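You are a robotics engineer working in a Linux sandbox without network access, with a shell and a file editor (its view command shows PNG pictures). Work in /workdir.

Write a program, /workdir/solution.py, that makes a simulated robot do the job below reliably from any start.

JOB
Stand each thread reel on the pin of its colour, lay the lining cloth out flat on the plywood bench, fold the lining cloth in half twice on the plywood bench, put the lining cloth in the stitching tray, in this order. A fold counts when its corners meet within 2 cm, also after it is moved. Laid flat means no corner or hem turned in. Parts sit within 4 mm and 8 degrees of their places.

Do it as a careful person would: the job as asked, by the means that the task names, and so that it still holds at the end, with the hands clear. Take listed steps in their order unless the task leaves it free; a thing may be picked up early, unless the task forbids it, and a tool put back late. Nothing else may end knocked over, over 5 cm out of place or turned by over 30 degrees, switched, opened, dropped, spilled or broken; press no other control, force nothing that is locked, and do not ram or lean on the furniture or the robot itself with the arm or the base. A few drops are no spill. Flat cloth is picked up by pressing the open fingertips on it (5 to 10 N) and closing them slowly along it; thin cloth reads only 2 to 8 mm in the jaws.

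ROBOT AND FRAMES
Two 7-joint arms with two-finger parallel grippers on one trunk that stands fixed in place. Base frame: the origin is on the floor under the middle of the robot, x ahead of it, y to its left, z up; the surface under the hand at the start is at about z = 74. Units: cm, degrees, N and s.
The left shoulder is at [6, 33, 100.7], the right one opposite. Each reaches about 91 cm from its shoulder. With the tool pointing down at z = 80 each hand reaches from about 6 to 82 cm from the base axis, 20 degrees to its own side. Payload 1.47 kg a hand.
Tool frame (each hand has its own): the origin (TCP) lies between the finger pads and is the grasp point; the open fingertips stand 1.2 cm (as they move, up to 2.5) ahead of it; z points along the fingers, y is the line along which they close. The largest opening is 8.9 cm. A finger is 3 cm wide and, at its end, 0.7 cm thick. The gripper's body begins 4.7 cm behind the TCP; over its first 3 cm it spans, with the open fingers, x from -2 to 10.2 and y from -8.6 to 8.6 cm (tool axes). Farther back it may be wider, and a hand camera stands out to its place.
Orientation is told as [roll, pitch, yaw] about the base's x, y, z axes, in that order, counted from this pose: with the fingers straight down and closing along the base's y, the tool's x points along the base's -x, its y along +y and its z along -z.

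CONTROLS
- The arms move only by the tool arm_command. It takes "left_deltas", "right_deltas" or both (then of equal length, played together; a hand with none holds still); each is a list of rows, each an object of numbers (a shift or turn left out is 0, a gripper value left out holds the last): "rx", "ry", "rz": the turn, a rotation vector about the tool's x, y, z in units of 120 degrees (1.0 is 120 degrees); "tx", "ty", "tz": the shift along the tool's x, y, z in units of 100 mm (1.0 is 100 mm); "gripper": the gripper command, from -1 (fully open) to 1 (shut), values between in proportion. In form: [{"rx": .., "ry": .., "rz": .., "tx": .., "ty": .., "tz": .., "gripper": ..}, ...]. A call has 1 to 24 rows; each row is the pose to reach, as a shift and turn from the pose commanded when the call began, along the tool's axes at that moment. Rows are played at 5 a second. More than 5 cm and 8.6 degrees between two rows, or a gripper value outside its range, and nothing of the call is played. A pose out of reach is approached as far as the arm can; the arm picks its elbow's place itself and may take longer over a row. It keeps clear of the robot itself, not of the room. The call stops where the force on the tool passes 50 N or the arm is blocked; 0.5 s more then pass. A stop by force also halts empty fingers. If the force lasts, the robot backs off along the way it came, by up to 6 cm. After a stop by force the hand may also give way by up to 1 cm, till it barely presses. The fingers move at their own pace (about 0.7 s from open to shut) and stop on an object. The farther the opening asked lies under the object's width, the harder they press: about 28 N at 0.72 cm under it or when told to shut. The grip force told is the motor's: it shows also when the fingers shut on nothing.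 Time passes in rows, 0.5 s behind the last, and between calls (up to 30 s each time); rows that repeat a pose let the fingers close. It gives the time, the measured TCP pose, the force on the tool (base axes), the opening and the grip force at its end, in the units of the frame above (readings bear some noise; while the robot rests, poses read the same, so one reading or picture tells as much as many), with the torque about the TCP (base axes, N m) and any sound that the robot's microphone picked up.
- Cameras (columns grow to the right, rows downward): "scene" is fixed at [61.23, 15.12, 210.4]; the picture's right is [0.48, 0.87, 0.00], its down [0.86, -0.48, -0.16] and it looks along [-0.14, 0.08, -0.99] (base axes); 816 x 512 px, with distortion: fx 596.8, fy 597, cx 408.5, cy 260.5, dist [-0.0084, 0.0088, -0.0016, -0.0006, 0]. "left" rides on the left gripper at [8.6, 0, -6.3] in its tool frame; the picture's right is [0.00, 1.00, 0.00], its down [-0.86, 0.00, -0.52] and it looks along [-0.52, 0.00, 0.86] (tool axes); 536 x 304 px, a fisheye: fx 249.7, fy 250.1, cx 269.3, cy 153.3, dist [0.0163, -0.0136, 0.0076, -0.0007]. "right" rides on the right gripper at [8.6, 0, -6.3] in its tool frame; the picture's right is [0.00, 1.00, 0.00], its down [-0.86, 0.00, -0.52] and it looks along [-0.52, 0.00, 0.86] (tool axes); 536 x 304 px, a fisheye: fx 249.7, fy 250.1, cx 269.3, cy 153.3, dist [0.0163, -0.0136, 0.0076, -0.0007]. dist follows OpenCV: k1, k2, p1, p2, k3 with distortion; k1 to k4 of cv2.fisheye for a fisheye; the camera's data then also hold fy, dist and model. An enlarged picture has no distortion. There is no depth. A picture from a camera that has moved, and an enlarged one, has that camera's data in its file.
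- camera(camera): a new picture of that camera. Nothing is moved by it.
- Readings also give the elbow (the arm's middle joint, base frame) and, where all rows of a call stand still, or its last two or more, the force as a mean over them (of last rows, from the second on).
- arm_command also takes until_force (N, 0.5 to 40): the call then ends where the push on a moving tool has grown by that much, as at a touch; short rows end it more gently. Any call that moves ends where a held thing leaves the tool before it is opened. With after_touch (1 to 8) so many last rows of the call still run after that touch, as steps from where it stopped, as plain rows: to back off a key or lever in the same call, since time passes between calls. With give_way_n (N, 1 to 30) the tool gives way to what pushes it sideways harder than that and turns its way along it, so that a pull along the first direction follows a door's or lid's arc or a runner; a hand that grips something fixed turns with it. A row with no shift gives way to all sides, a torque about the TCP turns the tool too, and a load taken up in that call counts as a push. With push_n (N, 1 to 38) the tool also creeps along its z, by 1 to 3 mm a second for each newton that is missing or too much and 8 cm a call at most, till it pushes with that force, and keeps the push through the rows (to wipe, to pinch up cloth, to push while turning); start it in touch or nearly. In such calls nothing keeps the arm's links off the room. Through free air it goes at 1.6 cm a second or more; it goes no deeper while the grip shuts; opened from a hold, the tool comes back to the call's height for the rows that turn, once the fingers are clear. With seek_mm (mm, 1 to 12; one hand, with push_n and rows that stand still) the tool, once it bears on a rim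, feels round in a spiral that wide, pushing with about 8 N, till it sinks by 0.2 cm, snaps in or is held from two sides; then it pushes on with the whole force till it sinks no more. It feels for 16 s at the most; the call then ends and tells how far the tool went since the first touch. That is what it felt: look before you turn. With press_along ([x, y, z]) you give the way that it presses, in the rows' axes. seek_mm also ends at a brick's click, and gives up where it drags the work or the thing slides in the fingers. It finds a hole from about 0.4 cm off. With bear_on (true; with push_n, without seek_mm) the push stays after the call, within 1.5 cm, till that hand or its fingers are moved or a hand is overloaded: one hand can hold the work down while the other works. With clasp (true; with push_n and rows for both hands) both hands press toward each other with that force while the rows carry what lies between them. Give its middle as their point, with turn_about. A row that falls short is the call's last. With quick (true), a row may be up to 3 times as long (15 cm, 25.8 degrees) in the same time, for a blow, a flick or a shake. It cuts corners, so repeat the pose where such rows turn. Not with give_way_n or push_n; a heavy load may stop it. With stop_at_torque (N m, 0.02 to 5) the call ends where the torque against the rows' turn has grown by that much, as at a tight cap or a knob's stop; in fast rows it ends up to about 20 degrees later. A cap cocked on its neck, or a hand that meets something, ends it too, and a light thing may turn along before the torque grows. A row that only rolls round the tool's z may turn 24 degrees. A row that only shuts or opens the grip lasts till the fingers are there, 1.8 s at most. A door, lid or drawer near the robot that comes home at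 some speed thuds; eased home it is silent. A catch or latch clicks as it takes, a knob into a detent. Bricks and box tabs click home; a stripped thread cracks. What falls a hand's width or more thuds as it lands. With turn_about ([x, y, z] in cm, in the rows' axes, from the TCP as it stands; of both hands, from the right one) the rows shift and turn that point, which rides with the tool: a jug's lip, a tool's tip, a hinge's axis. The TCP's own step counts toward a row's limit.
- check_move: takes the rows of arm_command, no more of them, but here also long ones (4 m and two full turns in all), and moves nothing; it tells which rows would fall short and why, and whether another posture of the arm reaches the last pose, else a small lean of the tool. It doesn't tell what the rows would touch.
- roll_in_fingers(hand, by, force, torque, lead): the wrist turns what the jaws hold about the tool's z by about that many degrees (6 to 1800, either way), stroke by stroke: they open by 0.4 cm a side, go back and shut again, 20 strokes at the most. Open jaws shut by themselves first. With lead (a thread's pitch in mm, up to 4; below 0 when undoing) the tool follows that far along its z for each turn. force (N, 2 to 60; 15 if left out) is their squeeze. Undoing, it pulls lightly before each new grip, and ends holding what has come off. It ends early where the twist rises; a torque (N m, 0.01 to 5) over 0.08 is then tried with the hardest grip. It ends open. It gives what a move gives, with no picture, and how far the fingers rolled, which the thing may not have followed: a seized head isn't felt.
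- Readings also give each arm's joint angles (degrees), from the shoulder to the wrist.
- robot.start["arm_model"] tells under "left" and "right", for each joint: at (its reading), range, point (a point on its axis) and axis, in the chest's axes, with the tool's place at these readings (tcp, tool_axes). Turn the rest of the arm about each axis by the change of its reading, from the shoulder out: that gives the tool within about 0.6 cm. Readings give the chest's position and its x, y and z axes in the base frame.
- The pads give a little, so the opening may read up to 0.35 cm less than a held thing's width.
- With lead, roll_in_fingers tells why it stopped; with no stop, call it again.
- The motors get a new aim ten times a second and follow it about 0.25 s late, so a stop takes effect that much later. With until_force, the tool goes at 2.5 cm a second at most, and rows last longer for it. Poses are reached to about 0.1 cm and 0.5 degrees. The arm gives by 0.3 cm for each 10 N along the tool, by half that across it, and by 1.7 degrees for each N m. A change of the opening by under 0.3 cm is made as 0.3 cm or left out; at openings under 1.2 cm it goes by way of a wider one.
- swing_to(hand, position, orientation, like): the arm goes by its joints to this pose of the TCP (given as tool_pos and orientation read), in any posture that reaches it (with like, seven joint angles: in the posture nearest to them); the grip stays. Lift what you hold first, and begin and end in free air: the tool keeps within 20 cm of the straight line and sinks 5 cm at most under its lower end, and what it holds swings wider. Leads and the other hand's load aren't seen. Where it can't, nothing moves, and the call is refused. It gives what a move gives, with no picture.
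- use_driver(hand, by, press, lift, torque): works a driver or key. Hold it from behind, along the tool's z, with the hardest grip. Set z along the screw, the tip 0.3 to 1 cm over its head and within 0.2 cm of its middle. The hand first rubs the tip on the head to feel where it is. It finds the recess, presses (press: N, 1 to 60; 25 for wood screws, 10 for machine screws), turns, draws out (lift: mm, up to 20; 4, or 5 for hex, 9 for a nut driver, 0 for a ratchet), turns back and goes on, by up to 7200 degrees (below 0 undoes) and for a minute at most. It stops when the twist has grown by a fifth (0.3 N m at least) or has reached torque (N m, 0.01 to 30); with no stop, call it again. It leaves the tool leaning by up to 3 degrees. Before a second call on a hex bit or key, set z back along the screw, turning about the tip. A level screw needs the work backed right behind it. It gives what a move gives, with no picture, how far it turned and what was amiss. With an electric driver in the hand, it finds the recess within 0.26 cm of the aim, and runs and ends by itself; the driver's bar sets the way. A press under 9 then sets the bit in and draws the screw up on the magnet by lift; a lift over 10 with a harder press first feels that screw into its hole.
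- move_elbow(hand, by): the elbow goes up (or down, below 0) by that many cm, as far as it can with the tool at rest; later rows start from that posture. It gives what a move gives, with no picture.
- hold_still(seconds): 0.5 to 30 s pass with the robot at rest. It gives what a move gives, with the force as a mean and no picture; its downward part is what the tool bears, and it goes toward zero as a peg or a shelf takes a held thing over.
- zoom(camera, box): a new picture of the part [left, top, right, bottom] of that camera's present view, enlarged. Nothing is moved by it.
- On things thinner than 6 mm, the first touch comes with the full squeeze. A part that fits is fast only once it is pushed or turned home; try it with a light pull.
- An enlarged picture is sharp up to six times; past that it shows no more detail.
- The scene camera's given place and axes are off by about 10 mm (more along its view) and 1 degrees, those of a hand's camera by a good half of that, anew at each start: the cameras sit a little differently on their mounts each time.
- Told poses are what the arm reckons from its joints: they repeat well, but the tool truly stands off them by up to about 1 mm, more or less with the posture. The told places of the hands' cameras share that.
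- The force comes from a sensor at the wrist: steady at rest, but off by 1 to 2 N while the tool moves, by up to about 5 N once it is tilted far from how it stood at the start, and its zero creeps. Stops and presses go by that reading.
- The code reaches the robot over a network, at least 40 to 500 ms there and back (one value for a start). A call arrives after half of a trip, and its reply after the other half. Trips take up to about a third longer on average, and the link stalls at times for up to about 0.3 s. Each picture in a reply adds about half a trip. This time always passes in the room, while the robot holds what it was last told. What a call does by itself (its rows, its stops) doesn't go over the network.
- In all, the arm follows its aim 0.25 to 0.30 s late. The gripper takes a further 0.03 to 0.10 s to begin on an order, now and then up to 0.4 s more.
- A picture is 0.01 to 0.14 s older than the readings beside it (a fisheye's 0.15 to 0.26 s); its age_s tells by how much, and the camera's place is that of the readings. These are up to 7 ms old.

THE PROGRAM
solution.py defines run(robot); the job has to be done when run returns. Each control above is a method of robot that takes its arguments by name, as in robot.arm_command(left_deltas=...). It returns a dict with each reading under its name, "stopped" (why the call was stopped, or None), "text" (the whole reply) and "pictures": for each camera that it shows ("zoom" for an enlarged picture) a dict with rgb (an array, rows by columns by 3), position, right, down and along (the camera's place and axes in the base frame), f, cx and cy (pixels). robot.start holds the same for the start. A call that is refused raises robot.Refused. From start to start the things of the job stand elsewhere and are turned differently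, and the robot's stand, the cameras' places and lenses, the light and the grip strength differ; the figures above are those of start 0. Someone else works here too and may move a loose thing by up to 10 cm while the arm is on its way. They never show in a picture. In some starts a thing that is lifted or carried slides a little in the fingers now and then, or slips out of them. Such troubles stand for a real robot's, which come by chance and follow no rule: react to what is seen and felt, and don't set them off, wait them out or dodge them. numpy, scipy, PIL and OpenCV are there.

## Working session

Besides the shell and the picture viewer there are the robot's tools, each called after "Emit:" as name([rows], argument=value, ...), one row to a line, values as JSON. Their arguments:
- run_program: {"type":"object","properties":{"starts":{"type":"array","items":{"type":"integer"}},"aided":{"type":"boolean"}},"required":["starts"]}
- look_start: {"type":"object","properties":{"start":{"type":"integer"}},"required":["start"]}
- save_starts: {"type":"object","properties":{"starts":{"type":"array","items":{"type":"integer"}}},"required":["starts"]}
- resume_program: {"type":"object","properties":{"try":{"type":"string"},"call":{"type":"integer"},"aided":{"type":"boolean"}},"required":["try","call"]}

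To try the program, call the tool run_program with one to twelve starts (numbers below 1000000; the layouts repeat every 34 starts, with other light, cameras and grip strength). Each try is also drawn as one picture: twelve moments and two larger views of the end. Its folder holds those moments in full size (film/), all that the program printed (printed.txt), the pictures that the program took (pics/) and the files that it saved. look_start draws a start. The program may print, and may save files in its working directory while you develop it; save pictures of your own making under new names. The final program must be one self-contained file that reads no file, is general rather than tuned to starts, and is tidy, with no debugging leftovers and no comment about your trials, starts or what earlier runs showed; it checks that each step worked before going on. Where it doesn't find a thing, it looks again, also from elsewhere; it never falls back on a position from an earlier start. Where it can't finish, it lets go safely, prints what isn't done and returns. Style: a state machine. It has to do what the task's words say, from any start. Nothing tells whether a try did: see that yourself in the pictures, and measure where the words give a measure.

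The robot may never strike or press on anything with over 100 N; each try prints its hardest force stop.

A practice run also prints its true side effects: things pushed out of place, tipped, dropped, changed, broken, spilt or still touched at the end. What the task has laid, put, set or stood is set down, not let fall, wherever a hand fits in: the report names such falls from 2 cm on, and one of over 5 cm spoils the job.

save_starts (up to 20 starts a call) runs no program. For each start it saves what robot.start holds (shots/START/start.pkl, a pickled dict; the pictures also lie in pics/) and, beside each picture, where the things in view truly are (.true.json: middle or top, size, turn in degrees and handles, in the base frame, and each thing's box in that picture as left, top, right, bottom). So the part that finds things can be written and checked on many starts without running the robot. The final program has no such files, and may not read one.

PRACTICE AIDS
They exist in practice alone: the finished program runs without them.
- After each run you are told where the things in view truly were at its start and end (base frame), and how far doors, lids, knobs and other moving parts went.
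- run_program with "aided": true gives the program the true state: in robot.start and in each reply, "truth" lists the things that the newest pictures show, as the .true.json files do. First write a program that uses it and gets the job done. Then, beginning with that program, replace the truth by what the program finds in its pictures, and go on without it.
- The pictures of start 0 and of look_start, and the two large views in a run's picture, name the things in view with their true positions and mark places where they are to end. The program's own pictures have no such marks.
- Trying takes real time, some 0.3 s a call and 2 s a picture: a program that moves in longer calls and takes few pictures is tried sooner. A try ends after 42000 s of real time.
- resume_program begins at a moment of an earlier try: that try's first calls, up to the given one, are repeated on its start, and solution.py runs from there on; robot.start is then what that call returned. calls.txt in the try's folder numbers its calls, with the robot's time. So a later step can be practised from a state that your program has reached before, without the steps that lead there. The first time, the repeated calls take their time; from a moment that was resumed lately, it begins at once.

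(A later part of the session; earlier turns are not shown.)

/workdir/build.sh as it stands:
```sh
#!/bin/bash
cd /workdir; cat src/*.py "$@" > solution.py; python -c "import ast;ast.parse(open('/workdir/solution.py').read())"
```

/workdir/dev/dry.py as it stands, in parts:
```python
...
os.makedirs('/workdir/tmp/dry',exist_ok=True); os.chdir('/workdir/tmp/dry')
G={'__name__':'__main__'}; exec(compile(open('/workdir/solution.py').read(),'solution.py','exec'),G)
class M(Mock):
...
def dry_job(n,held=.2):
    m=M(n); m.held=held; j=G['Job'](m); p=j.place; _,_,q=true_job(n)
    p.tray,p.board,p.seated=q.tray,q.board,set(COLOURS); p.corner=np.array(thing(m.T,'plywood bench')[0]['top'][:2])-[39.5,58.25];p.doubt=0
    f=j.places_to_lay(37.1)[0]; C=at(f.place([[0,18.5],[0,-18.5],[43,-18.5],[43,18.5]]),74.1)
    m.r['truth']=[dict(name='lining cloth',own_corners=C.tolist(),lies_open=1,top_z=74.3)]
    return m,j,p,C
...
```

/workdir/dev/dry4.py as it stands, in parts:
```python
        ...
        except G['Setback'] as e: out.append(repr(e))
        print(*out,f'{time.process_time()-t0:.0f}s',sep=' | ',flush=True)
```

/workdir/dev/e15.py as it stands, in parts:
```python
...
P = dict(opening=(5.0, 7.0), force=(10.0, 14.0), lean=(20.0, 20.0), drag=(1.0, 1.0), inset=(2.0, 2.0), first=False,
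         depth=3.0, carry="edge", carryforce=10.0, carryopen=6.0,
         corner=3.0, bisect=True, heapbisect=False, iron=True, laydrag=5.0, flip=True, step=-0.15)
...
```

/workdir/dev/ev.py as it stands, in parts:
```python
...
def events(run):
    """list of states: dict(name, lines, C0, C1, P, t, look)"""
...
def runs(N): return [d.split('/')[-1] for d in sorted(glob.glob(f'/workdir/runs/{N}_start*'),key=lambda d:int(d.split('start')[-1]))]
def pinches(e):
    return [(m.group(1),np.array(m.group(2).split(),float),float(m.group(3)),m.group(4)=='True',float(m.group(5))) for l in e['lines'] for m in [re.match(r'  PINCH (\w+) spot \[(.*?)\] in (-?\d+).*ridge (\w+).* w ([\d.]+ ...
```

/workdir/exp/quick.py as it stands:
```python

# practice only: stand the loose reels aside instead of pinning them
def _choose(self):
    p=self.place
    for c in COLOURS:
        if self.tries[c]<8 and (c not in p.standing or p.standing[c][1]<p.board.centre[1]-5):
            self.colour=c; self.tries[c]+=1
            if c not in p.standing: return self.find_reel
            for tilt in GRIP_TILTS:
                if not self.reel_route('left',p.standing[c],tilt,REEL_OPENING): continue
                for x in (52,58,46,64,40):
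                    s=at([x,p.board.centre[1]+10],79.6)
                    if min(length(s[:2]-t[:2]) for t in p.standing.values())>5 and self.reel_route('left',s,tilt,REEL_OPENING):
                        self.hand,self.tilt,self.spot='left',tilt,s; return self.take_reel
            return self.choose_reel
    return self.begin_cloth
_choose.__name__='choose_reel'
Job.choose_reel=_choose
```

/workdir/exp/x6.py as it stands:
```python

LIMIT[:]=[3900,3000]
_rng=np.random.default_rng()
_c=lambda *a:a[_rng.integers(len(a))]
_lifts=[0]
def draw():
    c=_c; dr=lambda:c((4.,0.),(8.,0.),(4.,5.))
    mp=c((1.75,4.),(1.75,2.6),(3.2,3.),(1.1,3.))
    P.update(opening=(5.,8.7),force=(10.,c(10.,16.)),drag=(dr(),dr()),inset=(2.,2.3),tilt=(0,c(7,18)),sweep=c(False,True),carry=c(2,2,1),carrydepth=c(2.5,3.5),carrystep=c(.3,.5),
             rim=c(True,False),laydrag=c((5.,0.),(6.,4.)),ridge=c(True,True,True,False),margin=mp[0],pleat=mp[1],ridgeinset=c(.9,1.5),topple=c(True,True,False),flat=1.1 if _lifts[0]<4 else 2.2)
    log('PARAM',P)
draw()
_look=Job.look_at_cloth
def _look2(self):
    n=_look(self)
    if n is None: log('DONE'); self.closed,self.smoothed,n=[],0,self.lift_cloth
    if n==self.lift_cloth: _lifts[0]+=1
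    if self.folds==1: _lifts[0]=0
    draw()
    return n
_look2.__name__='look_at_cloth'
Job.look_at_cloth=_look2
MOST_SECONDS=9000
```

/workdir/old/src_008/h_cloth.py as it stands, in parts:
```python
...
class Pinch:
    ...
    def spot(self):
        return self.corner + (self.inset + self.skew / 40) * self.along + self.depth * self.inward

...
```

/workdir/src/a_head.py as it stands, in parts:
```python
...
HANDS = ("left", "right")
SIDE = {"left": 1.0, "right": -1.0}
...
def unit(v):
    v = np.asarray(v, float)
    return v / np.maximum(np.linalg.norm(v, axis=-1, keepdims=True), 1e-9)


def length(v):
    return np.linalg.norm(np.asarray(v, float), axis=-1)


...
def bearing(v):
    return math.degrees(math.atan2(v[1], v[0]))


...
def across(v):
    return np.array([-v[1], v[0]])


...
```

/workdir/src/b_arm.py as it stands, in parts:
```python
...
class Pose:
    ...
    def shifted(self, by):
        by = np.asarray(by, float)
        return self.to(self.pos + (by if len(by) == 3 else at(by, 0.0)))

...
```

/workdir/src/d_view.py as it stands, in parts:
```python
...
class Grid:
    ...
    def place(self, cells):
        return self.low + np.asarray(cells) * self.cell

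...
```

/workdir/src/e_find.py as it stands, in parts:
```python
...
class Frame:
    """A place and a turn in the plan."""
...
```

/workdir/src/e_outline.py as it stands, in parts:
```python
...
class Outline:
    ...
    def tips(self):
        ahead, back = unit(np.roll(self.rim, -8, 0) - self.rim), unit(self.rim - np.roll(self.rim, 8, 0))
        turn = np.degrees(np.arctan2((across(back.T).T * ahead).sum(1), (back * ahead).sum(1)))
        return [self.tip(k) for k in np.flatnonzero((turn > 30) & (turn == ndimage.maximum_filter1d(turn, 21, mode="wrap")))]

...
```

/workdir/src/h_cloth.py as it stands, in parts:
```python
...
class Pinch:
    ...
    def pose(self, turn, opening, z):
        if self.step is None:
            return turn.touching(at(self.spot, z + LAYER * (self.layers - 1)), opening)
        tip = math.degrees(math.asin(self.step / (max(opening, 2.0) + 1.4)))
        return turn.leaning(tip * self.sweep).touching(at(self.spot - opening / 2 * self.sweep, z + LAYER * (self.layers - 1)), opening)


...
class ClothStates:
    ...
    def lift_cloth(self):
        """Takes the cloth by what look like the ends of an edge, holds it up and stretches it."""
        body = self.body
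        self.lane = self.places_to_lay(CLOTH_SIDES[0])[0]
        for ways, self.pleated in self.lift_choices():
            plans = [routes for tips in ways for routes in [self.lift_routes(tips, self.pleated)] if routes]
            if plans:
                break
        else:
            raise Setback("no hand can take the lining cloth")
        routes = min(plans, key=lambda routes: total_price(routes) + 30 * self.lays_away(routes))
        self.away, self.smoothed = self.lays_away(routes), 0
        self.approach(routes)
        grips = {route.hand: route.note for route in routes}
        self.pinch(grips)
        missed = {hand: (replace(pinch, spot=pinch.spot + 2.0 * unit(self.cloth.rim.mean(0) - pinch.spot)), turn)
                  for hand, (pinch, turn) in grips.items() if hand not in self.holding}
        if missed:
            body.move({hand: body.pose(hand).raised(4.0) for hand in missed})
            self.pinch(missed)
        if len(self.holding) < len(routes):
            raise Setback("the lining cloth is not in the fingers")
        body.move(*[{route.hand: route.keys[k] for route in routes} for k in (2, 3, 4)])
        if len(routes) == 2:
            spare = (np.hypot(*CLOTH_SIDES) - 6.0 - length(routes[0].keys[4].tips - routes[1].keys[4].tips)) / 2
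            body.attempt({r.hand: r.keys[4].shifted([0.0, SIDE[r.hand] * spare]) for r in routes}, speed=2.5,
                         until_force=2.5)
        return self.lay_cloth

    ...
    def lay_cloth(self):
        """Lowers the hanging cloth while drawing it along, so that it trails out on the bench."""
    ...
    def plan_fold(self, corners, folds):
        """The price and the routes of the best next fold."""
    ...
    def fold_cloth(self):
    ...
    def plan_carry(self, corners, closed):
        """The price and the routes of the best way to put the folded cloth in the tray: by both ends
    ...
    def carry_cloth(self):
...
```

```bash
cd /workdir; cat > dev/dry3.py <<'E'
from dry import *
import types
G['LIMIT'][:]=[1e9,1e9]
class Fake:
    def __init__(s,C): s.C=np.array(C,np.float32)
    def tones_at(s,P):
        m=np.ones(P.shape[:-1],bool); C=s.C
        sg=np.sign(across(C[1]-C[0])@(C[2]-C[1]))
        for a,b in zip(C,np.roll(C,-1,0)): m&=sg*((b-a)[0]*(P[...,1]-a[1])-(b-a)[1]*(P[...,0]-a[0]))>0
        return np.stack([m*0+.5,m*.84,m*0.],-1).astype(np.float32)
def outline(C): return G['Outline'](Fake(C),C.min(0)-4,C.max(0)+4)
def stretchy(j):
    at_=j.body.attempt
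    def att(*legs,**o):
        if o.get('until_force')==2.5: legs=[{h:j.body.pose(h).shifted([0,SIDE[h]*.5]) for h in HANDS}]
        return at_(*legs,**o)
    j.body.attempt=att
def park(p):
    for h in HANDS: p.park(h)
def blunt(C,ks):
    D=[]
    for k in range(4): D+=[C[k]+5*unit(C[k-1]-C[k]),C[k]+5*unit(C[k-3]-C[k])] if k in ks else [C[k]]
    return np.array(D)
if __name__=='__main__':
  for n in map(int,sys.argv[1:]):
    m,j,p,C=dry_job(n,.4); C=C[:,:2]; out=[n]; t0=time.process_time(); stretchy(j)
    try:
        for ks,ridge in (((0,1),True),((2,3),True),((2,3),False)) if os.environ.get('LIFT','1')=='1' else ():
            G['P']['ridge']=ridge; j.cloth=outline(blunt(C,ks))
            park(p); j.lift_cloth(); out.append('lift '+' '.join(f'{g[0].spot.round()}' for g in j.holding.values())+f' {"R" if j.pleated else "E"} away{j.away:d}'); j.lay_cloth(); out[-1]+=f' w{j.way_laid[1]:.0f} away{j.way_laid[2]:d} d{j.way_laid[3]}'
        j.cloth=outline(C); j.folds=0; j.closed=[]
        for f in (0,1):
            park(p); m.held=(.2,.4)[f]; t1=time.process_time()
            pr,R,cl=j.plan_fold(j.cloth.corners,f); t1=time.process_time()-t1
            if not R: out.append('NOFOLD'); break
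            j.plan_fold=lambda *a:(pr,R,cl); j.fold_cloth(); del j.plan_fold
            o=G['P']['opening'][f]/2
            a,b=[r.keys[-3].tips[:2] for r in R]; half=length(a-b)/2+G['P']['inset'][f]; hang=R[0].keys[2].tips[2]-76.5
            C=Frame((a+b)/2,bearing(-cl[-1])).place([(-o,-half),(hang,-half),(hang,half),(-o,half)])
            out.append(f'f{f} {pr:.0f} in{bearing(R[0].note[0].sweep):.0f} way{bearing(-cl[-1]):.0f} {2*half:.0f}x{hang+o:.0f} {t1:.0f}s')
            j.cloth=outline(C); j.folds=f+1
        else:
            park(p)
            pr,R=j.plan_carry(j.cloth.corners,j.closed); out.append(f'carry {pr:.0f} {[(r.hand[0],round(length(r.keys[-3].lean))) for r in R]}'); j.carry_cloth()
    except G['Setback'] as e: out.append(repr(e))
    print(*out,f'{time.process_time()-t0:.0f}s',sep=' | ',flush=True)
E
./build.sh exp/dbg.py; cd dev; export OMP_NUM_THREADS=1 OPENBLAS_NUM_THREADS=1; (timeout 280 python dry3.py 10 13 9 3 > ../tmp/m1 2>&1 & timeout 280 python dry3.py 20 16 1 0 > ../tmp/m2 2>&1; wait); cat ../tmp/m1 ../tmp/m2 | cut -c1-420 | tail -30
```

```text
10 | lift [70.  1.] [70. 26.] R away1 w24 away1 d(6.0, 3.0) | lift [29.  1.] [29. 26.] R away0 w25 away0 d(6.0, 3.0) | lift [32. -3.] [32. 30.] E away0 w30 away0 d(6.0, 3.0) | f0 30 in-180 way0 37x21 8s | f1 64 in90 way90 21x19 52s | carry 172 [('r', 30), ('l', 60)] | 83s
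13 | lift [70.  4.] [70. 29.] R away1 w24 away1 d(6.0, 3.0) | lift [29.  4.] [29. 29.] R away0 w24 away0 d(0.0, -6.0) | lift [32.  0.] [32. 33.] E away0 w30 away0 d(6.0, 3.0) | f0 30 in-180 way0 37x21 8s | f1 42 in90 way90 21x19 19s | carry 71 [('r', 0), ('l', 22)] | 54s
9 | lift [70. -6.] [70. 19.] R away1 w24 away1 d(6.0, 3.0) | lift [29. -6.] [29. 19.] R away0 w25 away0 d(6.0, 3.0) | lift [ 32. -10.] [32. 23.] E away0 w30 away0 d(6.0, 3.0) | f0 30 in-180 way0 37x21 4s | f1 93 in90 way-90 21x19 61s | carry 185 [('r', 0)] | 91s
20 | lift [70. -3.] [70. 22.] R away1 w24 away1 d(6.0, 3.0) | lift [29. -3.] [29. 22.] R away0 w25 away0 d(4.0, 0.0) | lift [32. -7.] [32. 26.] E away0 w30 away0 d(6.0, 3.0) | f0 30 in-180 way0 37x21 4s | f1 37 in90 way90 21x19 20s | carry 70 [('r', 7), ('l', 18)] | 48s
16 | lift [70. -0.] [70. 25.] R away1 w25 away1 d(6.0, 3.0) | lift [29. -0.] [29. 25.] R away0 w25 away0 d(6.0, 3.0) | lift [32. -4.] [32. 29.] E away0 w30 away0 d(6.0, 3.0) | f0 30 in-180 way0 37x21 8s | f1 93 in90 way90 21x19 65s | carry 171 [('r', 0)] | 98s
1 | lift [70.  2.] [70. 27.] R away1 w24 away1 d(6.0, 3.0) | lift [29.  2.] [29. 27.] R away0 w25 away0 d(6.0, 3.0) | lift [32. -2.] [32. 31.] E away0 w30 away0 d(6.0, 3.0) | f0 30 in-180 way0 37x21 8s | f1 50 in90 way125 21x19 29s | carry 71 [('r', 20), ('l', 36)] | 61s
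0 | lift [44. 25.] [70. 29.] R away1 w26 away0 d(0.0, -6.0) | lift [34. 28.] [31. 53.] R away0 w25 away0 d(0.0, -6.0) | lift [37. 25.] [33. 57.] E away0 w30 away0 d(0.0, -6.0) | f0 103 in-172 way-172 37x22 4s | NOFOLD | 17s
```

```bash
cd /workdir; ./build.sh exp/dbg.py exp/quick.py exp/x6.py
```

```text
(no output)
```

Emit:
run_program(starts=[10,13,9,3,20,16,17,1,2,22,4,8], aided=true)

```text
start 10: the program ran to its end; ended at 1248 s after 444 calls; force stops 0; side effects: lining is still touched; picture: runs/016_start10/film.png
truly, at the start (base frame, cm): stitching tray middle [53.4, -29.0, 76.7], turned -71.0 degrees; thread reel middle [32.6, 40.7, 77.7], turned -40.0 degrees; thread reel middle [65.8, 20.1, 76.8], turned 164.0 degrees; thread reel middle [40.7, 43.2, 77.7], turned -100.0 degrees; thread reel middle [46.8, 42.1, 77.7], turned -100.0 degrees; thread reel middle [50.6, 25.6, 76.8], turned -79.0 degrees; lining cloth middle [45.4, 6.7, 76.1], its own corners [[51.3, 12.8, 74.1], [56.0, 2.3, 74.1], [42.2, -4.9, 74.1], [33.3, 17.3, 74.1]], 28% lying open; plywood bench top [59.5, 0.7, 74.0], turned -90.0 degrees; stitching tray top [50.1, -30.1, 74.5], turned -71.0 degrees; reel board middle [40.7, 43.2, 74.4], turned -100.0 degrees
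truly, at the end (base frame, cm): stitching tray middle [62.3, -16.9, 76.7], turned -27.0 degrees; thread reel middle [32.3, 41.1, 77.7], turned -44.0 degrees; thread reel middle [58.3, 53.1, 76.8], turned -162.0 degrees; thread reel middle [33.2, 43.9, 77.7], turned -137.0 degrees; thread reel middle [45.6, 42.4, 76.3], turned -94.0 degrees; thread reel middle [52.3, 53.0, 76.8], turned -44.0 degrees; lining cloth middle [46.7, 33.2, 75.0], its own corners [[29.9, 13.7, 76.3], [60.8, 12.9, 74.1], [65.5, 52.0, 74.1], [37.9, 49.8, 75.1]], 77% lying open; plywood bench top [59.5, 0.7, 74.0], turned -90.0 degrees; stitching tray top [60.8, -20.1, 74.5], turned -27.0 degrees; reel board middle [40.7, 43.2, 74.4], turned -100.0 degrees
WATCHDOG

start 13: the program ran to its end; ended at 1252 s after 483 calls; force stops 0; side effects: lining is still touched; picture: runs/016_start13/film.png
truly, at the start (base frame, cm): stitching tray middle [56.1, -23.8, 76.7], turned -84.0 degrees; thread reel middle [45.4, 55.4, 76.8], turned -98.0 degrees; thread reel middle [53.4, 29.1, 76.8], turned -127.0 degrees; thread reel middle [46.7, 44.2, 77.7], turned -91.0 degrees; thread reel middle [52.9, 44.1, 77.7], turned -91.0 degrees; thread reel middle [33.0, 28.0, 76.8], turned 43.0 degrees; lining cloth middle [50.4, 11.6, 76.1], its own corners [[56.4, 17.8, 74.1], [61.0, 7.3, 74.1], [47.2, 0.1, 74.1], [38.3, 22.3, 74.1]], 28% lying open; plywood bench top [64.5, 5.7, 74.0], turned -90.0 degrees; stitching tray top [52.7, -24.1, 74.5], turned -84.0 degrees; reel board middle [46.7, 44.2, 74.4], turned -91.0 degrees
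truly, at the end (base frame, cm): stitching tray middle [60.5, -18.7, 76.7], turned -61.0 degrees; thread reel middle [45.4, 55.4, 76.8], turned -98.0 degrees; thread reel middle [58.2, 54.0, 76.8], turned -99.0 degrees; thread reel middle [46.7, 44.2, 77.7], turned -91.0 degrees; thread reel middle [52.9, 44.1, 77.7], turned -91.0 degrees; thread reel middle [52.1, 54.0, 76.8], turned 80.0 degrees; lining cloth middle [56.3, 19.1, 111.2], its own corners [[51.7, 37.6, 102.5], [59.9, 31.5, 116.3], [57.4, -2.5, 119.1], [59.0, 9.2, 89.8]], 17% lying open; plywood bench top [64.5, 5.7, 74.0], turned -90.0 degrees; stitching tray top [57.4, -20.4, 74.5], turned -61.0 degrees
WATCHDOG

start 9: the program ran to its end; ended at 1357 s after 432 calls; force stops 0; side effects: lining is still touched; picture: runs/016_start9/film.png
truly, at the start (base frame, cm): stitching tray middle [55.5, -36.1, 76.7], turned 106.0 degrees; thread reel middle [40.3, 48.7, 76.8], turned 136.0 degrees; thread reel middle [60.4, 38.8, 76.8], turned 157.0 degrees; thread reel middle [43.8, 34.9, 77.7], turned -94.0 degrees; thread reel middle [50.0, 34.4, 77.7], turned -94.0 degrees; thread reel middle [37.8, 26.0, 76.8], turned 85.0 degrees; lining cloth middle [52.6, 5.1, 76.2], its own corners [[56.8, 11.5, 74.1], [63.7, 3.3, 74.8], [47.3, -6.2, 74.1], [41.2, 14.5, 74.1]], 27% lying open; plywood bench top [64.5, -4.3, 74.0], turned -90.0 degrees; stitching tray top [58.9, -35.1, 74.5], turned 106.0 degrees; reel board middle [43.8, 34.9, 74.4], turned -94.0 degrees
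truly, at the end (base frame, cm): stitching tray middle [55.5, -36.1, 76.7], turned 106.0 degrees; thread reel middle [40.3, 48.7, 76.8], turned 136.0 degrees; thread reel middle [60.4, 38.8, 76.8], turned 157.0 degrees; thread reel middle [43.8, 34.9, 77.7], turned -94.0 degrees; thread reel middle [50.0, 34.4, 77.7], turned -94.0 degrees; thread reel middle [58.0, 45.5, 76.8], turned 112.0 degrees; lining cloth middle [45.9, 8.5, 77.3], its own corners [[54.4, 23.1, 74.1], [46.5, 21.8, 74.5], [61.7, -1.7, 74.6], [42.7, -14.4, 83.0]], 32% lying open; plywood bench top [64.5, -4.3, 74.0], turned -90.0 degrees; stitching tray top [58.9, -35.1, 74.5], turned 106.0 degrees; reel board middle [43.8, 34.9, 74.4], turned -94.0 degrees
WATCHDOG

start 3: the program ran to its end; ended at 1266 s after 477 calls; force stops 0; side effects: lining is still touched; picture: runs/016_start3/film.png
truly, at the start (base frame, cm): stitching tray middle [56.2, -29.0, 76.7], turned 22.0 degrees; thread reel middle [29.5, 23.7, 76.8], turned 135.0 degrees; thread reel middle [64.6, 22.4, 76.8], turned -96.0 degrees; thread reel middle [39.1, 39.3, 77.7], turned -90.0 degrees; thread reel middle [45.3, 39.3, 77.7], turned -90.0 degrees; thread reel middle [36.3, 47.6, 76.8], turned -124.0 degrees; lining cloth middle [44.7, 10.7, 76.1], its own corners [[48.8, 16.4, 74.1], [55.4, 6.2, 74.1], [41.4, 0.8, 74.4], [31.6, 22.2, 74.1]], 30% lying open; plywood bench top [59.5, 0.7, 74.0], turned -90.0 degrees; stitching tray top [57.5, -32.2, 74.5], turned 22.0 degrees; reel board middle [39.1, 39.3, 74.4], turned -90.0 degrees
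truly, at the end (base frame, cm): stitching tray middle [56.2, -29.0, 76.7], turned 22.0 degrees; thread reel middle [58.2, 49.0, 76.8], turned 39.0 degrees; thread reel middle [52.0, 49.0, 76.8], turned -66.0 degrees; thread reel middle [39.1, 39.3, 77.7], turned -90.0 degrees; thread reel middle [45.3, 39.3, 77.7], turned -90.0 degrees; thread reel middle [36.3, 47.6, 76.8], turned -124.0 degrees; lining cloth middle [59.3, 14.8, 79.6], its own corners [[52.7, 33.7, 90.9], [70.2, 33.6, 75.3], [62.6, -3.4, 74.1], [55.2, -4.5, 89.7]], 38% lying open; plywood bench top [59.5, 0.7, 74.0], turned -90.0 degrees; stitching tray top [57.5, -32.2, 74.5], turned 22.0 degrees; reel board middle [39.1, 39.3, 74.4], turned -90.0 degrees
WATCHDOG

start 20: the program ran to its end; ended at 1580 s after 562 calls; force stops 0; side effects: lining is still touched; picture: runs/016_start20/film.png
truly, at the start (base frame, cm): stitching tray middle [53.5, -31.5, 76.7], turned -107.0 degrees; thread reel middle [48.2, 25.4, 76.8], turned 66.0 degrees; thread reel middle [65.4, 40.9, 76.8], turned 28.0 degrees; thread reel middle [46.1, 39.0, 77.7], turned -103.0 degrees; thread reel middle [52.1, 37.6, 77.7], turned -103.0 degrees; thread reel middle [55.7, 26.3, 76.8], turned 60.0 degrees; lining cloth middle [50.4, 6.6, 76.1], its own corners [[56.4, 12.8, 74.1], [61.0, 2.3, 74.1], [47.2, -4.9, 74.1], [38.3, 17.3, 74.1]], 28% lying open; plywood bench top [64.5, 0.7, 74.0], turned -90.0 degrees; stitching tray top [50.1, -30.4, 74.5], turned -107.0 degrees; reel board middle [46.1, 39.0, 74.4], turned -103.0 degrees
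truly, at the end (base frame, cm): stitching tray middle [54.9, -31.9, 76.7], turned -110.0 degrees; thread reel middle [57.8, 49.4, 76.8], turned 91.0 degrees; thread reel middle [65.4, 40.9, 76.8], turned 28.0 degrees; thread reel middle [46.1, 39.0, 77.7], turned -103.0 degrees; thread reel middle [52.1, 37.6, 77.7], turned -103.0 degrees; thread reel middle [51.7, 49.5, 76.8], turned 88.0 degrees; lining cloth middle [54.0, 9.2, 104.1], its own corners [[55.3, 27.2, 82.1], [51.3, -8.1, 83.6], [53.5, -9.1, 123.7], [53.9, 27.7, 122.6]], 6% lying open; plywood bench top [64.5, 0.7, 74.0], turned -90.0 degrees; stitching tray top [51.6, -30.7, 74.5], turned -110.0 degrees
WATCHDOG

start 16: the program ran to its end; ended at 1303 s after 494 calls; force stops 0; side effects: lining is still touched; picture: runs/016_start16/film.png
truly, at the start (base frame, cm): stitching tray middle [60.2, -31.7, 76.7], turned 52.0 degrees; thread reel middle [30.5, 18.9, 76.8], turned 131.0 degrees; thread reel middle [52.1, 28.1, 76.8], turned -127.0 degrees; thread reel middle [45.3, 37.1, 77.7], turned -93.0 degrees; thread reel middle [51.5, 36.8, 77.7], turned -93.0 degrees; thread reel middle [56.7, 16.7, 76.8], turned 38.0 degrees; lining cloth middle [45.2, 1.7, 76.5], its own corners [[49.3, 5.8, 74.1], [55.1, -4.2, 74.1], [38.0, -8.0, 74.1], [39.7, 13.0, 74.1]], 26% lying open; plywood bench top [64.5, -4.3, 74.0], turned -90.0 degrees; stitching tray top [63.0, -33.8, 74.5], turned 52.0 degrees; reel board middle [45.3, 37.1, 74.4], turned -93.0 degrees
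truly, at the end (base frame, cm): stitching tray middle [60.2, -31.7, 76.7], turned 52.0 degrees; thread reel middle [46.1, 47.0, 76.8], turned -104.0 degrees; thread reel middle [52.0, 47.0, 76.8], turned 47.0 degrees; thread reel middle [45.3, 37.1, 77.7], turned -93.0 degrees; thread reel middle [51.5, 36.8, 77.7], turned -93.0 degrees; thread reel middle [57.9, 46.9, 76.8], turned 72.0 degrees; lining cloth middle [51.1, 9.2, 78.3], its own corners [[60.8, -12.3, 74.9], [46.2, -4.9, 87.9], [45.1, 30.5, 88.2], [64.7, 25.9, 74.1]], 55% lying open; plywood bench top [64.5, -4.3, 74.0], turned -90.0 degrees; stitching tray top [63.0, -33.8, 74.5], turned 52.0 degrees; reel board middle [45.3, 37.1, 74.4], turned -93.0 degrees
WATCHDOG

start 17: the program ran to its end; ended at 1203 s after 451 calls; force stops 1, the hardest at 77 N; side effects: lining is still touched; picture: runs/016_start17/film.png
truly, at the start (base frame, cm): stitching tray middle [50.4, -32.1, 76.7], turned -171.0 degrees; thread reel middle [57.1, 49.3, 76.8], turned -2.0 degrees; thread reel middle [31.7, 15.2, 76.8], turned -76.0 degrees; thread reel middle [44.5, 35.7, 77.7], turned -90.0 degrees; thread reel middle [50.7, 35.7, 77.7], turned -90.0 degrees; thread reel middle [42.0, 20.4, 76.8], turned -146.0 degrees; lining cloth middle [46.7, 6.9, 76.3], its own corners [[51.5, 10.1, 74.0], [54.6, 0.8, 76.6], [39.7, 0.0, 74.1], [43.7, 19.3, 76.5]], 25% lying open; plywood bench top [64.5, -4.3, 74.0], turned -90.0 degrees; stitching tray top [49.8, -28.6, 74.5], turned -171.0 degrees; reel board middle [44.5, 35.7, 74.4], turned -90.0 degrees
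truly, at the end (base frame, cm): stitching tray middle [50.4, -32.2, 76.7], turned -171.0 degrees; thread reel middle [57.1, 49.3, 76.8], turned -2.0 degrees; thread reel middle [52.1, 46.0, 76.8], turned 127.0 degrees; thread reel middle [44.5, 35.9, 77.7], turned -91.0 degrees; thread reel middle [50.7, 35.8, 77.7], turned -91.0 degrees; thread reel middle [63.9, 46.0, 76.8], turned 157.0 degrees; lining cloth middle [56.4, 10.5, 105.9], its own corners [[52.7, -3.7, 120.4], [52.6, 23.6, 118.5], [56.0, 28.3, 85.8], [56.0, -6.9, 86.6]], 12% lying open; plywood bench top [64.5, -4.3, 74.0], turned -90.0 degrees; stitching tray top [49.9, -28.8, 74.5], turned -171.0 degrees
WATCHDOG

start 1: the program ran to its end; ended at 1204 s after 441 calls; force stops 0; side effects: lining is still touched; picture: runs/016_start1/film.png
truly, at the start (base frame, cm): stitching tray middle [49.8, -31.4, 76.7], turned 142.0 degrees; thread reel middle [60.0, 44.4, 76.8], turned 102.0 degrees; thread reel middle [37.0, 21.7, 76.8], turned 14.0 degrees; thread reel middle [39.5, 40.7, 77.7], turned -90.0 degrees; thread reel middle [45.7, 40.7, 77.7], turned -90.0 degrees; thread reel middle [28.6, 26.9, 76.8], turned -53.0 degrees; lining cloth middle [42.3, 7.8, 76.5], its own corners [[47.6, 14.5, 75.9], [52.7, 5.0, 77.3], [40.4, -3.3, 74.1], [28.0, 16.1, 74.1]], 26% lying open; plywood bench top [59.5, 0.7, 74.0], turned -90.0 degrees; stitching tray top [51.9, -28.6, 74.5], turned 142.0 degrees; reel board middle [39.5, 40.7, 74.4], turned -90.0 degrees
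truly, at the end (base frame, cm): stitching tray middle [49.8, -31.4, 76.7], turned 142.0 degrees; thread reel middle [60.0, 44.4, 76.8], turned 102.0 degrees; thread reel middle [57.8, 50.9, 76.8], turned 98.0 degrees; thread reel middle [39.5, 40.7, 77.7], turned -90.0 degrees; thread reel middle [45.7, 40.7, 77.7], turned -90.0 degrees; thread reel middle [51.7, 50.9, 76.8], turned 98.0 degrees; lining cloth middle [55.0, 6.7, 84.8], its own corners [[69.0, -4.1, 75.6], [52.5, -4.6, 95.0], [52.8, 32.5, 94.3], [54.3, 2.0, 92.7]], 17% lying open; plywood bench top [59.5, 0.7, 74.0], turned -90.0 degrees; stitching tray top [51.9, -28.6, 74.5], turned 142.0 degrees; reel board middle [39.5, 40.7, 74.4], turned -90.0 degrees
WATCHDOG

start 2: the program ran to its end; ended at 1229 s after 431 calls; force stops 0; side effects: lining is still touched; picture: runs/016_start2/film.png
truly, at the start (base frame, cm): stitching tray middle [63.2, -34.2, 76.7], turned -149.0 degrees; thread reel middle [64.3, 15.7, 76.8], turned 73.0 degrees; thread reel middle [58.1, 17.5, 76.8], turned -144.0 degrees; thread reel middle [45.5, 34.2, 77.7], turned -97.0 degrees; thread reel middle [51.6, 33.4, 77.7], turned -97.0 degrees; thread reel middle [53.7, 48.8, 76.8], turned -70.0 degrees; lining cloth middle [48.6, 7.0, 76.3], its own corners [[53.9, 9.9, 74.1], [57.2, -1.1, 75.0], [39.8, -0.8, 74.0], [42.4, 18.3, 74.1]], 25% lying open; plywood bench top [64.5, -4.3, 74.0], turned -90.0 degrees; stitching tray top [61.4, -31.2, 74.5], turned -149.0 degrees; reel board middle [45.5, 34.2, 74.4], turned -97.0 degrees
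truly, at the end (base frame, cm): stitching tray middle [63.3, -34.3, 76.7], turned -149.0 degrees; thread reel middle [45.9, 44.4, 76.8], turned 105.0 degrees; thread reel middle [57.9, 44.5, 76.8], turned -129.0 degrees; thread reel middle [45.5, 34.2, 77.7], turned -97.0 degrees; thread reel middle [51.6, 33.4, 77.7], turned -97.0 degrees; thread reel middle [53.7, 48.8, 76.8], turned -70.0 degrees; lining cloth middle [56.0, 8.0, 115.1], its own corners [[55.1, 25.6, 105.3], [54.1, -3.9, 106.7], [58.4, -9.4, 105.4], [57.5, 23.9, 103.9]], 9% lying open; plywood bench top [64.5, -4.3, 74.0], turned -90.0 degrees; stitching tray top [61.4, -31.3, 74.5], turned -149.0 degrees
WATCHDOG

start 22: the program ran to its end; ended at 1378 s after 485 calls; force stops 0; side effects: lining is still touched; picture: runs/016_start22/film.png
truly, at the start (base frame, cm): stitching tray middle [53.8, -37.4, 76.7], turned -69.0 degrees; thread reel middle [33.3, 44.3, 76.8], turned 19.0 degrees; thread reel middle [43.1, 45.4, 76.8], turned 151.0 degrees; thread reel middle [43.1, 33.2, 77.7], turned -85.0 degrees; thread reel middle [49.3, 33.7, 77.7], turned -85.0 degrees; thread reel middle [40.0, 23.2, 76.8], turned 30.0 degrees; lining cloth middle [48.4, 7.2, 76.6], its own corners [[52.5, 12.0, 74.1], [59.0, 1.9, 74.9], [43.2, -0.6, 74.1], [41.2, 17.0, 74.1]], 23% lying open; plywood bench top [64.5, -4.3, 74.0], turned -90.0 degrees; stitching tray top [50.5, -38.7, 74.5], turned -69.0 degrees; reel board middle [43.1, 33.2, 74.4], turned -85.0 degrees
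truly, at the end (base frame, cm): stitching tray middle [53.8, -37.4, 76.7], turned -69.0 degrees; thread reel middle [33.3, 44.3, 76.8], turned 19.0 degrees; thread reel middle [43.1, 45.4, 76.8], turned 151.0 degrees; thread reel middle [43.1, 33.2, 77.7], turned -85.0 degrees; thread reel middle [49.3, 33.7, 77.7], turned -85.0 degrees; thread reel middle [51.8, 43.0, 76.8], turned 60.0 degrees; lining cloth middle [58.8, 6.4, 76.4], its own corners [[76.4, -12.7, 75.3], [48.4, -15.6, 83.7], [45.2, 27.3, 83.5], [71.6, 28.4, 74.2]], 78% lying open; plywood bench top [64.5, -4.3, 74.0], turned -90.0 degrees; stitching tray top [50.5, -38.7, 74.5], turned -69.0 degrees; reel board middle [43.1, 33.2, 74.4], turned -85.0 degrees
WATCHDOG

start 4: the program ran to its end; ended at 1264 s after 451 calls; force stops 0; side effects: lining is still touched; picture: runs/016_start4/film.png
truly, at the start (base frame, cm): stitching tray middle [66.6, -16.8, 76.7], turned -94.0 degrees; thread reel middle [37.7, 42.6, 77.7], turned 61.0 degrees; thread reel middle [55.8, 32.0, 76.8], turned -131.0 degrees; thread reel middle [46.5, 45.0, 77.7], turned -87.0 degrees; thread reel middle [52.6, 45.4, 77.7], turned -87.0 degrees; thread reel middle [42.5, 25.7, 76.8], turned -59.0 degrees; lining cloth middle [50.4, 11.6, 76.1], its own corners [[56.4, 17.8, 74.1], [61.0, 7.3, 74.1], [47.2, 0.1, 74.1], [38.3, 22.3, 74.1]], 28% lying open; plywood bench top [64.5, 5.7, 74.0], turned -90.0 degrees; stitching tray top [63.1, -16.5, 74.5], turned -94.0 degrees; reel board middle [46.5, 45.0, 74.4], turned -87.0 degrees
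truly, at the end (base frame, cm): stitching tray middle [66.6, -16.9, 76.7], turned -94.0 degrees; thread reel middle [37.7, 42.6, 77.7], turned 61.0 degrees; thread reel middle [58.0, 55.0, 76.8], turned -106.0 degrees; thread reel middle [46.5, 45.0, 77.7], turned -87.0 degrees; thread reel middle [52.6, 45.4, 77.7], turned -87.0 degrees; thread reel middle [51.7, 54.9, 76.8], turned -112.0 degrees; lining cloth middle [47.6, 18.9, 86.3], its own corners [[47.8, 32.6, 92.0], [47.9, 30.8, 91.3], [47.6, 24.5, 75.2], [46.6, 27.3, 78.8]], 12% lying open; plywood bench top [64.5, 5.7, 74.0], turned -90.0 degrees; stitching tray top [63.1, -16.6, 74.5], turned -94.0 degrees; reel board middle [46.5, 45.0, 74.4], turned -87.0 degrees
WATCHDOG

start 8: the program ran to its end; ended at 1333 s after 500 calls; force stops 0; side effects: lining is still touched; picture: runs/016_start8/film.png
truly, at the start (base frame, cm): stitching tray middle [59.8, -32.6, 76.7], turned -125.0 degrees; thread reel middle [41.4, 47.6, 76.8], turned -71.0 degrees; thread reel middle [68.2, 15.0, 76.8], turned 15.0 degrees; thread reel middle [42.5, 35.6, 77.7], turned -91.0 degrees; thread reel middle [48.7, 35.5, 77.7], turned -91.0 degrees; thread reel middle [40.8, 23.7, 76.8], turned -116.0 degrees; lining cloth middle [51.1, 9.0, 76.2], its own corners [[56.4, 12.8, 74.1], [58.7, 4.1, 77.6], [45.3, -1.8, 74.1], [41.4, 20.6, 74.1]], 25% lying open; plywood bench top [64.5, -4.3, 74.0], turned -90.0 degrees; stitching tray top [56.9, -30.6, 74.5], turned -125.0 degrees; reel board middle [42.5, 35.6, 74.4], turned -91.0 degrees
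truly, at the end (base frame, cm): stitching tray middle [59.8, -32.6, 76.7], turned -125.0 degrees; thread reel middle [41.4, 47.6, 76.8], turned -71.0 degrees; thread reel middle [64.1, 45.6, 76.8], turned 43.0 degrees; thread reel middle [42.6, 35.7, 77.7], turned -92.0 degrees; thread reel middle [48.8, 35.6, 77.7], turned -92.0 degrees; thread reel middle [57.9, 45.4, 76.8], turned -56.0 degrees; lining cloth middle [44.7, 7.2, 74.4], its own corners [[53.6, -11.1, 74.1], [69.2, 18.2, 75.1], [29.5, 27.6, 74.1], [33.1, -5.2, 77.0]], 80% lying open; plywood bench top [64.5, -4.3, 74.0], turned -90.0 degrees; stitching tray top [56.9, -30.6, 74.5], turned -125.0 degrees; reel board middle [42.6, 35.8, 74.4], turned -92.0 degrees
WATCHDOG
```

```bash
cd /workdir/dev; cat > sq.py <<'E'
"""one line per run: the sequence of cloth events"""
from ev import *
for r in runs(sys.argv[1]):
    if sys.argv[2:] and r.split('start')[-1] not in sys.argv[2:]: continue
    s=r[4:]+': '
    for e in events(r):
        T=''.join(e['lines'])
        if e['name']=='look_at' and 'area' in e:
            s+=f"{e['area']}"+(f"u{e['u']}" if e['area']>1400 or e['f']!='None' else '')+(f"[f{e['f']}#{e['nl']}]" if e['f']!='None' else '')+' '+('DONE ' if 'DONE' in T else '')
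        elif e['name']=='lay':
            m=re.search(r'pleated (\w+) stroked (\w+) wanted_away (\w+).*away (\w+) drag \((.*?),',T)
            if m: s+=('R' if m[1]=='True' else 'T' if m[2]=='True' else 'E')+('a' if m[4]=='True' else '!' if m[3]=='True' else '')+('1' if T.count('] h')<2 and ' left [' not in T.split('LETGO')[1].split('\n')[0] or ' right [' not in T.split('LETGO')[1].split('\n')[0] else '')+' '
        elif e['name']=='smooth': s+='s '
        elif e['name'] in('fold','carry'): s+=e['name'].upper()[0]+'('+','.join(str(p[4]) for p in pinches(e))+') '
        if 'SETBACK' in T: s+='X '
    print(s)
E
python sq.py 016 | cut -c1-900; grep -ah SETBACK ../runs/016*/log.txt | cut -c1-70 | sort | uniq -c | sort -rn | head
```

```text
start1: 387 E 1074 X 1039 Ra 644 E 1309 Ra 1275 X 1245 R 1017 E1 769 E 1364 X 1326 Ra 1563u1.2[f0#220] F(0.18,0.18) 805u0.4[f1#235] F(1.41,0.3) 791u1.3[f1#246] F(0.41,0.33) 404u2.2[f2#258] C(0.3) 408u2.1[f2#270] DONE E 280 E 752 T 792 T 866 T 1165 X R 591 E 632 E 658 T 638 T 749 
start2: 380 T 1394 X 1356 R 1494u2.7 s 1533u1.2 s 1534u1.2 T 1563u1.4[f0#133] F() X 1565u1.3[f0#146] F() X 1566u1.2[f0#159] F(0.18,0.18) 814u0.5[f1#171] F(1.48,0.7) 730 E1 473 E 712 E 1377 X Ra 606 E 741 E 1540u1.8[f0#273] F(0.18,0.22) 805u1.2[f1#286] F(0.33,0.3) 417u2.6[f2#299] C(0.18) 539 T 790 E 842 E 1324 R 1550u1.3[f0#371] F(0.18,0.18) 817u0.5[f1#383] F(0.37,0.33) 420u1.3[f2#397] C(0.33) 396u0.6[f2#409] DONE E 614 
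start3: 465 X E1 656 T 1119 X 1084 T 1233 X 1188 X 1134 R 1198 X 1202 Ea 1491u0.9 s 1607u0.5[f0#207] F(0.2,0.24) 830u0.9[f1#219] F(0.29,0.59) 433 E 550 E 828 E 1402u3.4 Ta 1552u2.0[f0#295] F(0.2,0.2) 807u1.3[f1#307] F(0.33,0.29) 422u2.5[f2#321] C(0.29) 490 E 676 T 955 E 1494u2.4 s 1586u1.3 s 1173 Ra 1301 T 1400 R 475 T 732 
start4: 427 T 1350 Ta 1503u1.1 s 1600u1.1[f0#93] F(0.19,0.19) 790u0.8[f1#106] F(0.29,1.41) 746 E 1592u0.9[f0#134] F(0.19,0.19) 815u0.8[f1#148] F(0.32,0.29) 415u0.7[f2#162] C(1.31) 476 E 1008 Ta 1241 E 1523u0.8 s 1562u2.1 s 1508u2.8 X 1445u2.8 s 1443u3.3 R 1576u1.5[f0#285] F(0.19,0.19) 798u1.1[f1#299] F(1.28,1.28) 724 T1 526 E 730 E 912 T 859 T 749 E 1598u2.1[f0#403] F(0.19,0.19) 812u1.0[f1#415] F(0.32,0.29) 420u1.7[f2#429] C(0.32,0.19) 474 
start8: 375 E 1357 Ra 1532u3.8 s 1538u2.4 T 1485u0.4 s 1612u0.6[f0#113] F(0.21,0.21) 822u0.5[f1#125] F(0.27,0.27) 778 E 824 T 738 E 794 E 766 E 1440u0.9 s 1526u4.8 Ta 1540u1.0 s 1525u0.7 R 1330 Ta 1352 X 1350 E 1527u0.7 s 1544u0.4[f0#332] F(0.21,0.21) 856u1.7[f1#344] F(0.45,0.24) 772 T 787 T 766 E1 528 T 541 E 1194 X X X X 1248 E 1289 
start9: 414 T 882 E 1463u2.0 s 1474u2.4 s 1492u1.1 s 1491u1.1 X 1469u1.9 s 1484u1.8 s 1456u1.4 X 1450u1.7 s 1453u1.6 Ta 1555u1.0[f0#204] F(0.2,0.2) 806u0.6[f1#218] F(0.53,0.64) 395u3.0[f2#230] C(0.55,0.48) 394u2.4[f2#243] DONE E 238 T 309 E 922 T 1413u0.8 s 1428u2.5 s 1453u2.5 s 1522u1.5 R 1596u0.7[f0#357] F(0.2,0.15) 801u1.3[f1#369] F(0.64,0.33) 415u0.9[f2#383] C(0.2) 298 E 350 E 645 
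start10: 428 E 1525u1.6 s 1557u0.9 s 1531u0.9 Ra 1598u0.7[f0#100] F(0.19,0.19) 810u0.8[f1#112] F(0.31,0.68) 424u2.5[f2#127] C(0.19) 462 E 456 T 454 E 548 T 1242 T 1240 X 1240 T 1410u1.8 s 1487u2.0 s 1497u2.0[f0#279] F(0.19,0.19) 815 T1 423 T 1144 T 1115 X 1183 R 1342 Ta 1330 X 1298 X 1227 E1 521 E 
start13: 429 T 1561u2.9 s 1575u0.3[f0#76] F(0.2,0.2) 812u0.8[f1#90] F(0.35,0.29) 409u2.0[f2#104] C(0.2,0.33) 457 X E1 679 E 777 T 775 E 1402u2.2 X 1383 X 1369 Ta 1555u2.0[f0#228] F(0.2,0.2) 806u0.8[f1#243] F(0.33,0.68) 417u1.6[f2#257] C(0.2) 395 E 420 E 774 E 1161 T 1515u2.3 s 1485u1.9 R1 547 E 1064 X 889 E 1069 X 1053 Ta 1068 T 1506u2.6 s 1270 E1 520 
start16: 399 T 1558u2.9 s 1601u1.2 s 1594u1.1 X 1546u1.2 s 1588u1.2 s 1590u1.1 X 1535u1.7 s 1602u1.3 s 1613u1.3 s 1614u1.3 Ta 1615u1.1[f0#213] F(0.19,0.19) 821u0.5[f1#225] F(0.32,0.29) 393u1.7[f2#239] C(0.19) 361u2.8[f2#251] DONE E 302 E 641 E 1213 T 1263 X 1235 T 1552u2.8 s 1579u0.9[f0#356] F(0.19,0.19) 821u0.5[f1#370] F(0.29,0.32) 427u0.9[f2#383] C(0.19) 484 E 679 T 394 T 492 E 635 E 646 E 1363 
start17: 380 E 790 E 1328 R 1331 X 1336 X 1319 X 1280 T 1523u1.1[f0#151] F(0.67,0.18) 805u0.5[f1#165] F(0.3,0.22) 767 E 781 E 792 E 392 E 825 E 1093 X 1081 T 1310 T 1377 Ta 1573u0.9[f0#322] F(0.18,0.18) 807u0.3[f1#335] F(0.59,0.37) 395u0.6[f2#348] C(0.44,1.37) 433u1.4[f2#362] DONE T 353 E 520 E 597 E 1275 Ra 1382 
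start20: 429 E 1558u2.6 s 1601u0.4[f0#80] F(0.21,0.21) 822u0.4[f1#92] F(0.31,0.31) 425u1.0[f2#106] C(0.21) 358 E 803 E 794 E 843 E 1513u2.5 s 1518u1.6 X 1493u1.2 s 1500u1.8 X R1 1121 E 420 E 1083 X 1044 T 1247 Ra 1428u2.0 s 1318 X 1318 X 1297 X 1247 X 1252 R 1273 R 1380 X 1364 X 1341 Ea 1503u0.5 s 1507u0.6 X 1495u1.1 s 1492u0.9 X 1473u0.9 s 1503u0.8 s 1500u1.1 
start22: 340 E 1428u1.9 s 1439u2.5 s 1466u2.3 s 1491u3.0 X 1479u3.5 s 1494u3.1 s 1509u3.4 s 1478u3.8 X 1465u4.1 R 1233 X 1176 R 1348 X 1134 T 1448u1.2 s 1520u1.7 s 1542u1.8[f0#285] F(0.2,0.2) 822u1.7[f1#299] F(0.32,0.28) 436 E 466 E 826 E 1326 R 1586u0.4[f0#371] F(0.2,0.2) 810u0.4[f1#383] F(1.48,0.36) 754 E 787 E 1611u1.0[f0#424] F(0.2,0.2) 810u0.3[f1#436] F(0.28,0.28) 418u1.2[f2#450] C(0.2) 468 T 852 
     16 SETBACK the lining cloth is not in the fingers
      8 SETBACK stopped in row 1 (right hand): the held thing left the tool; t
      7 SETBACK stopped in row 1 (left hand): the held thing left the tool; th
      3 SETBACK stopped in row 11 (left hand): the held thing left the tool; t
      3 SETBACK it found no way there; nothing moved
      2 SETBACK stopped in row 5 (right hand): the held thing left the tool; t
      2 SETBACK stopped in row 4 (left hand): the held thing left the tool; th
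      2 SETBACK stopped in row 11 (right hand): the held thing left the tool; 
      1 SETBACK stopped in row 6 (right hand): the held thing left the tool; t
      1 SETBACK stopped in row 6 (right hand): the force on the tool passed it
```

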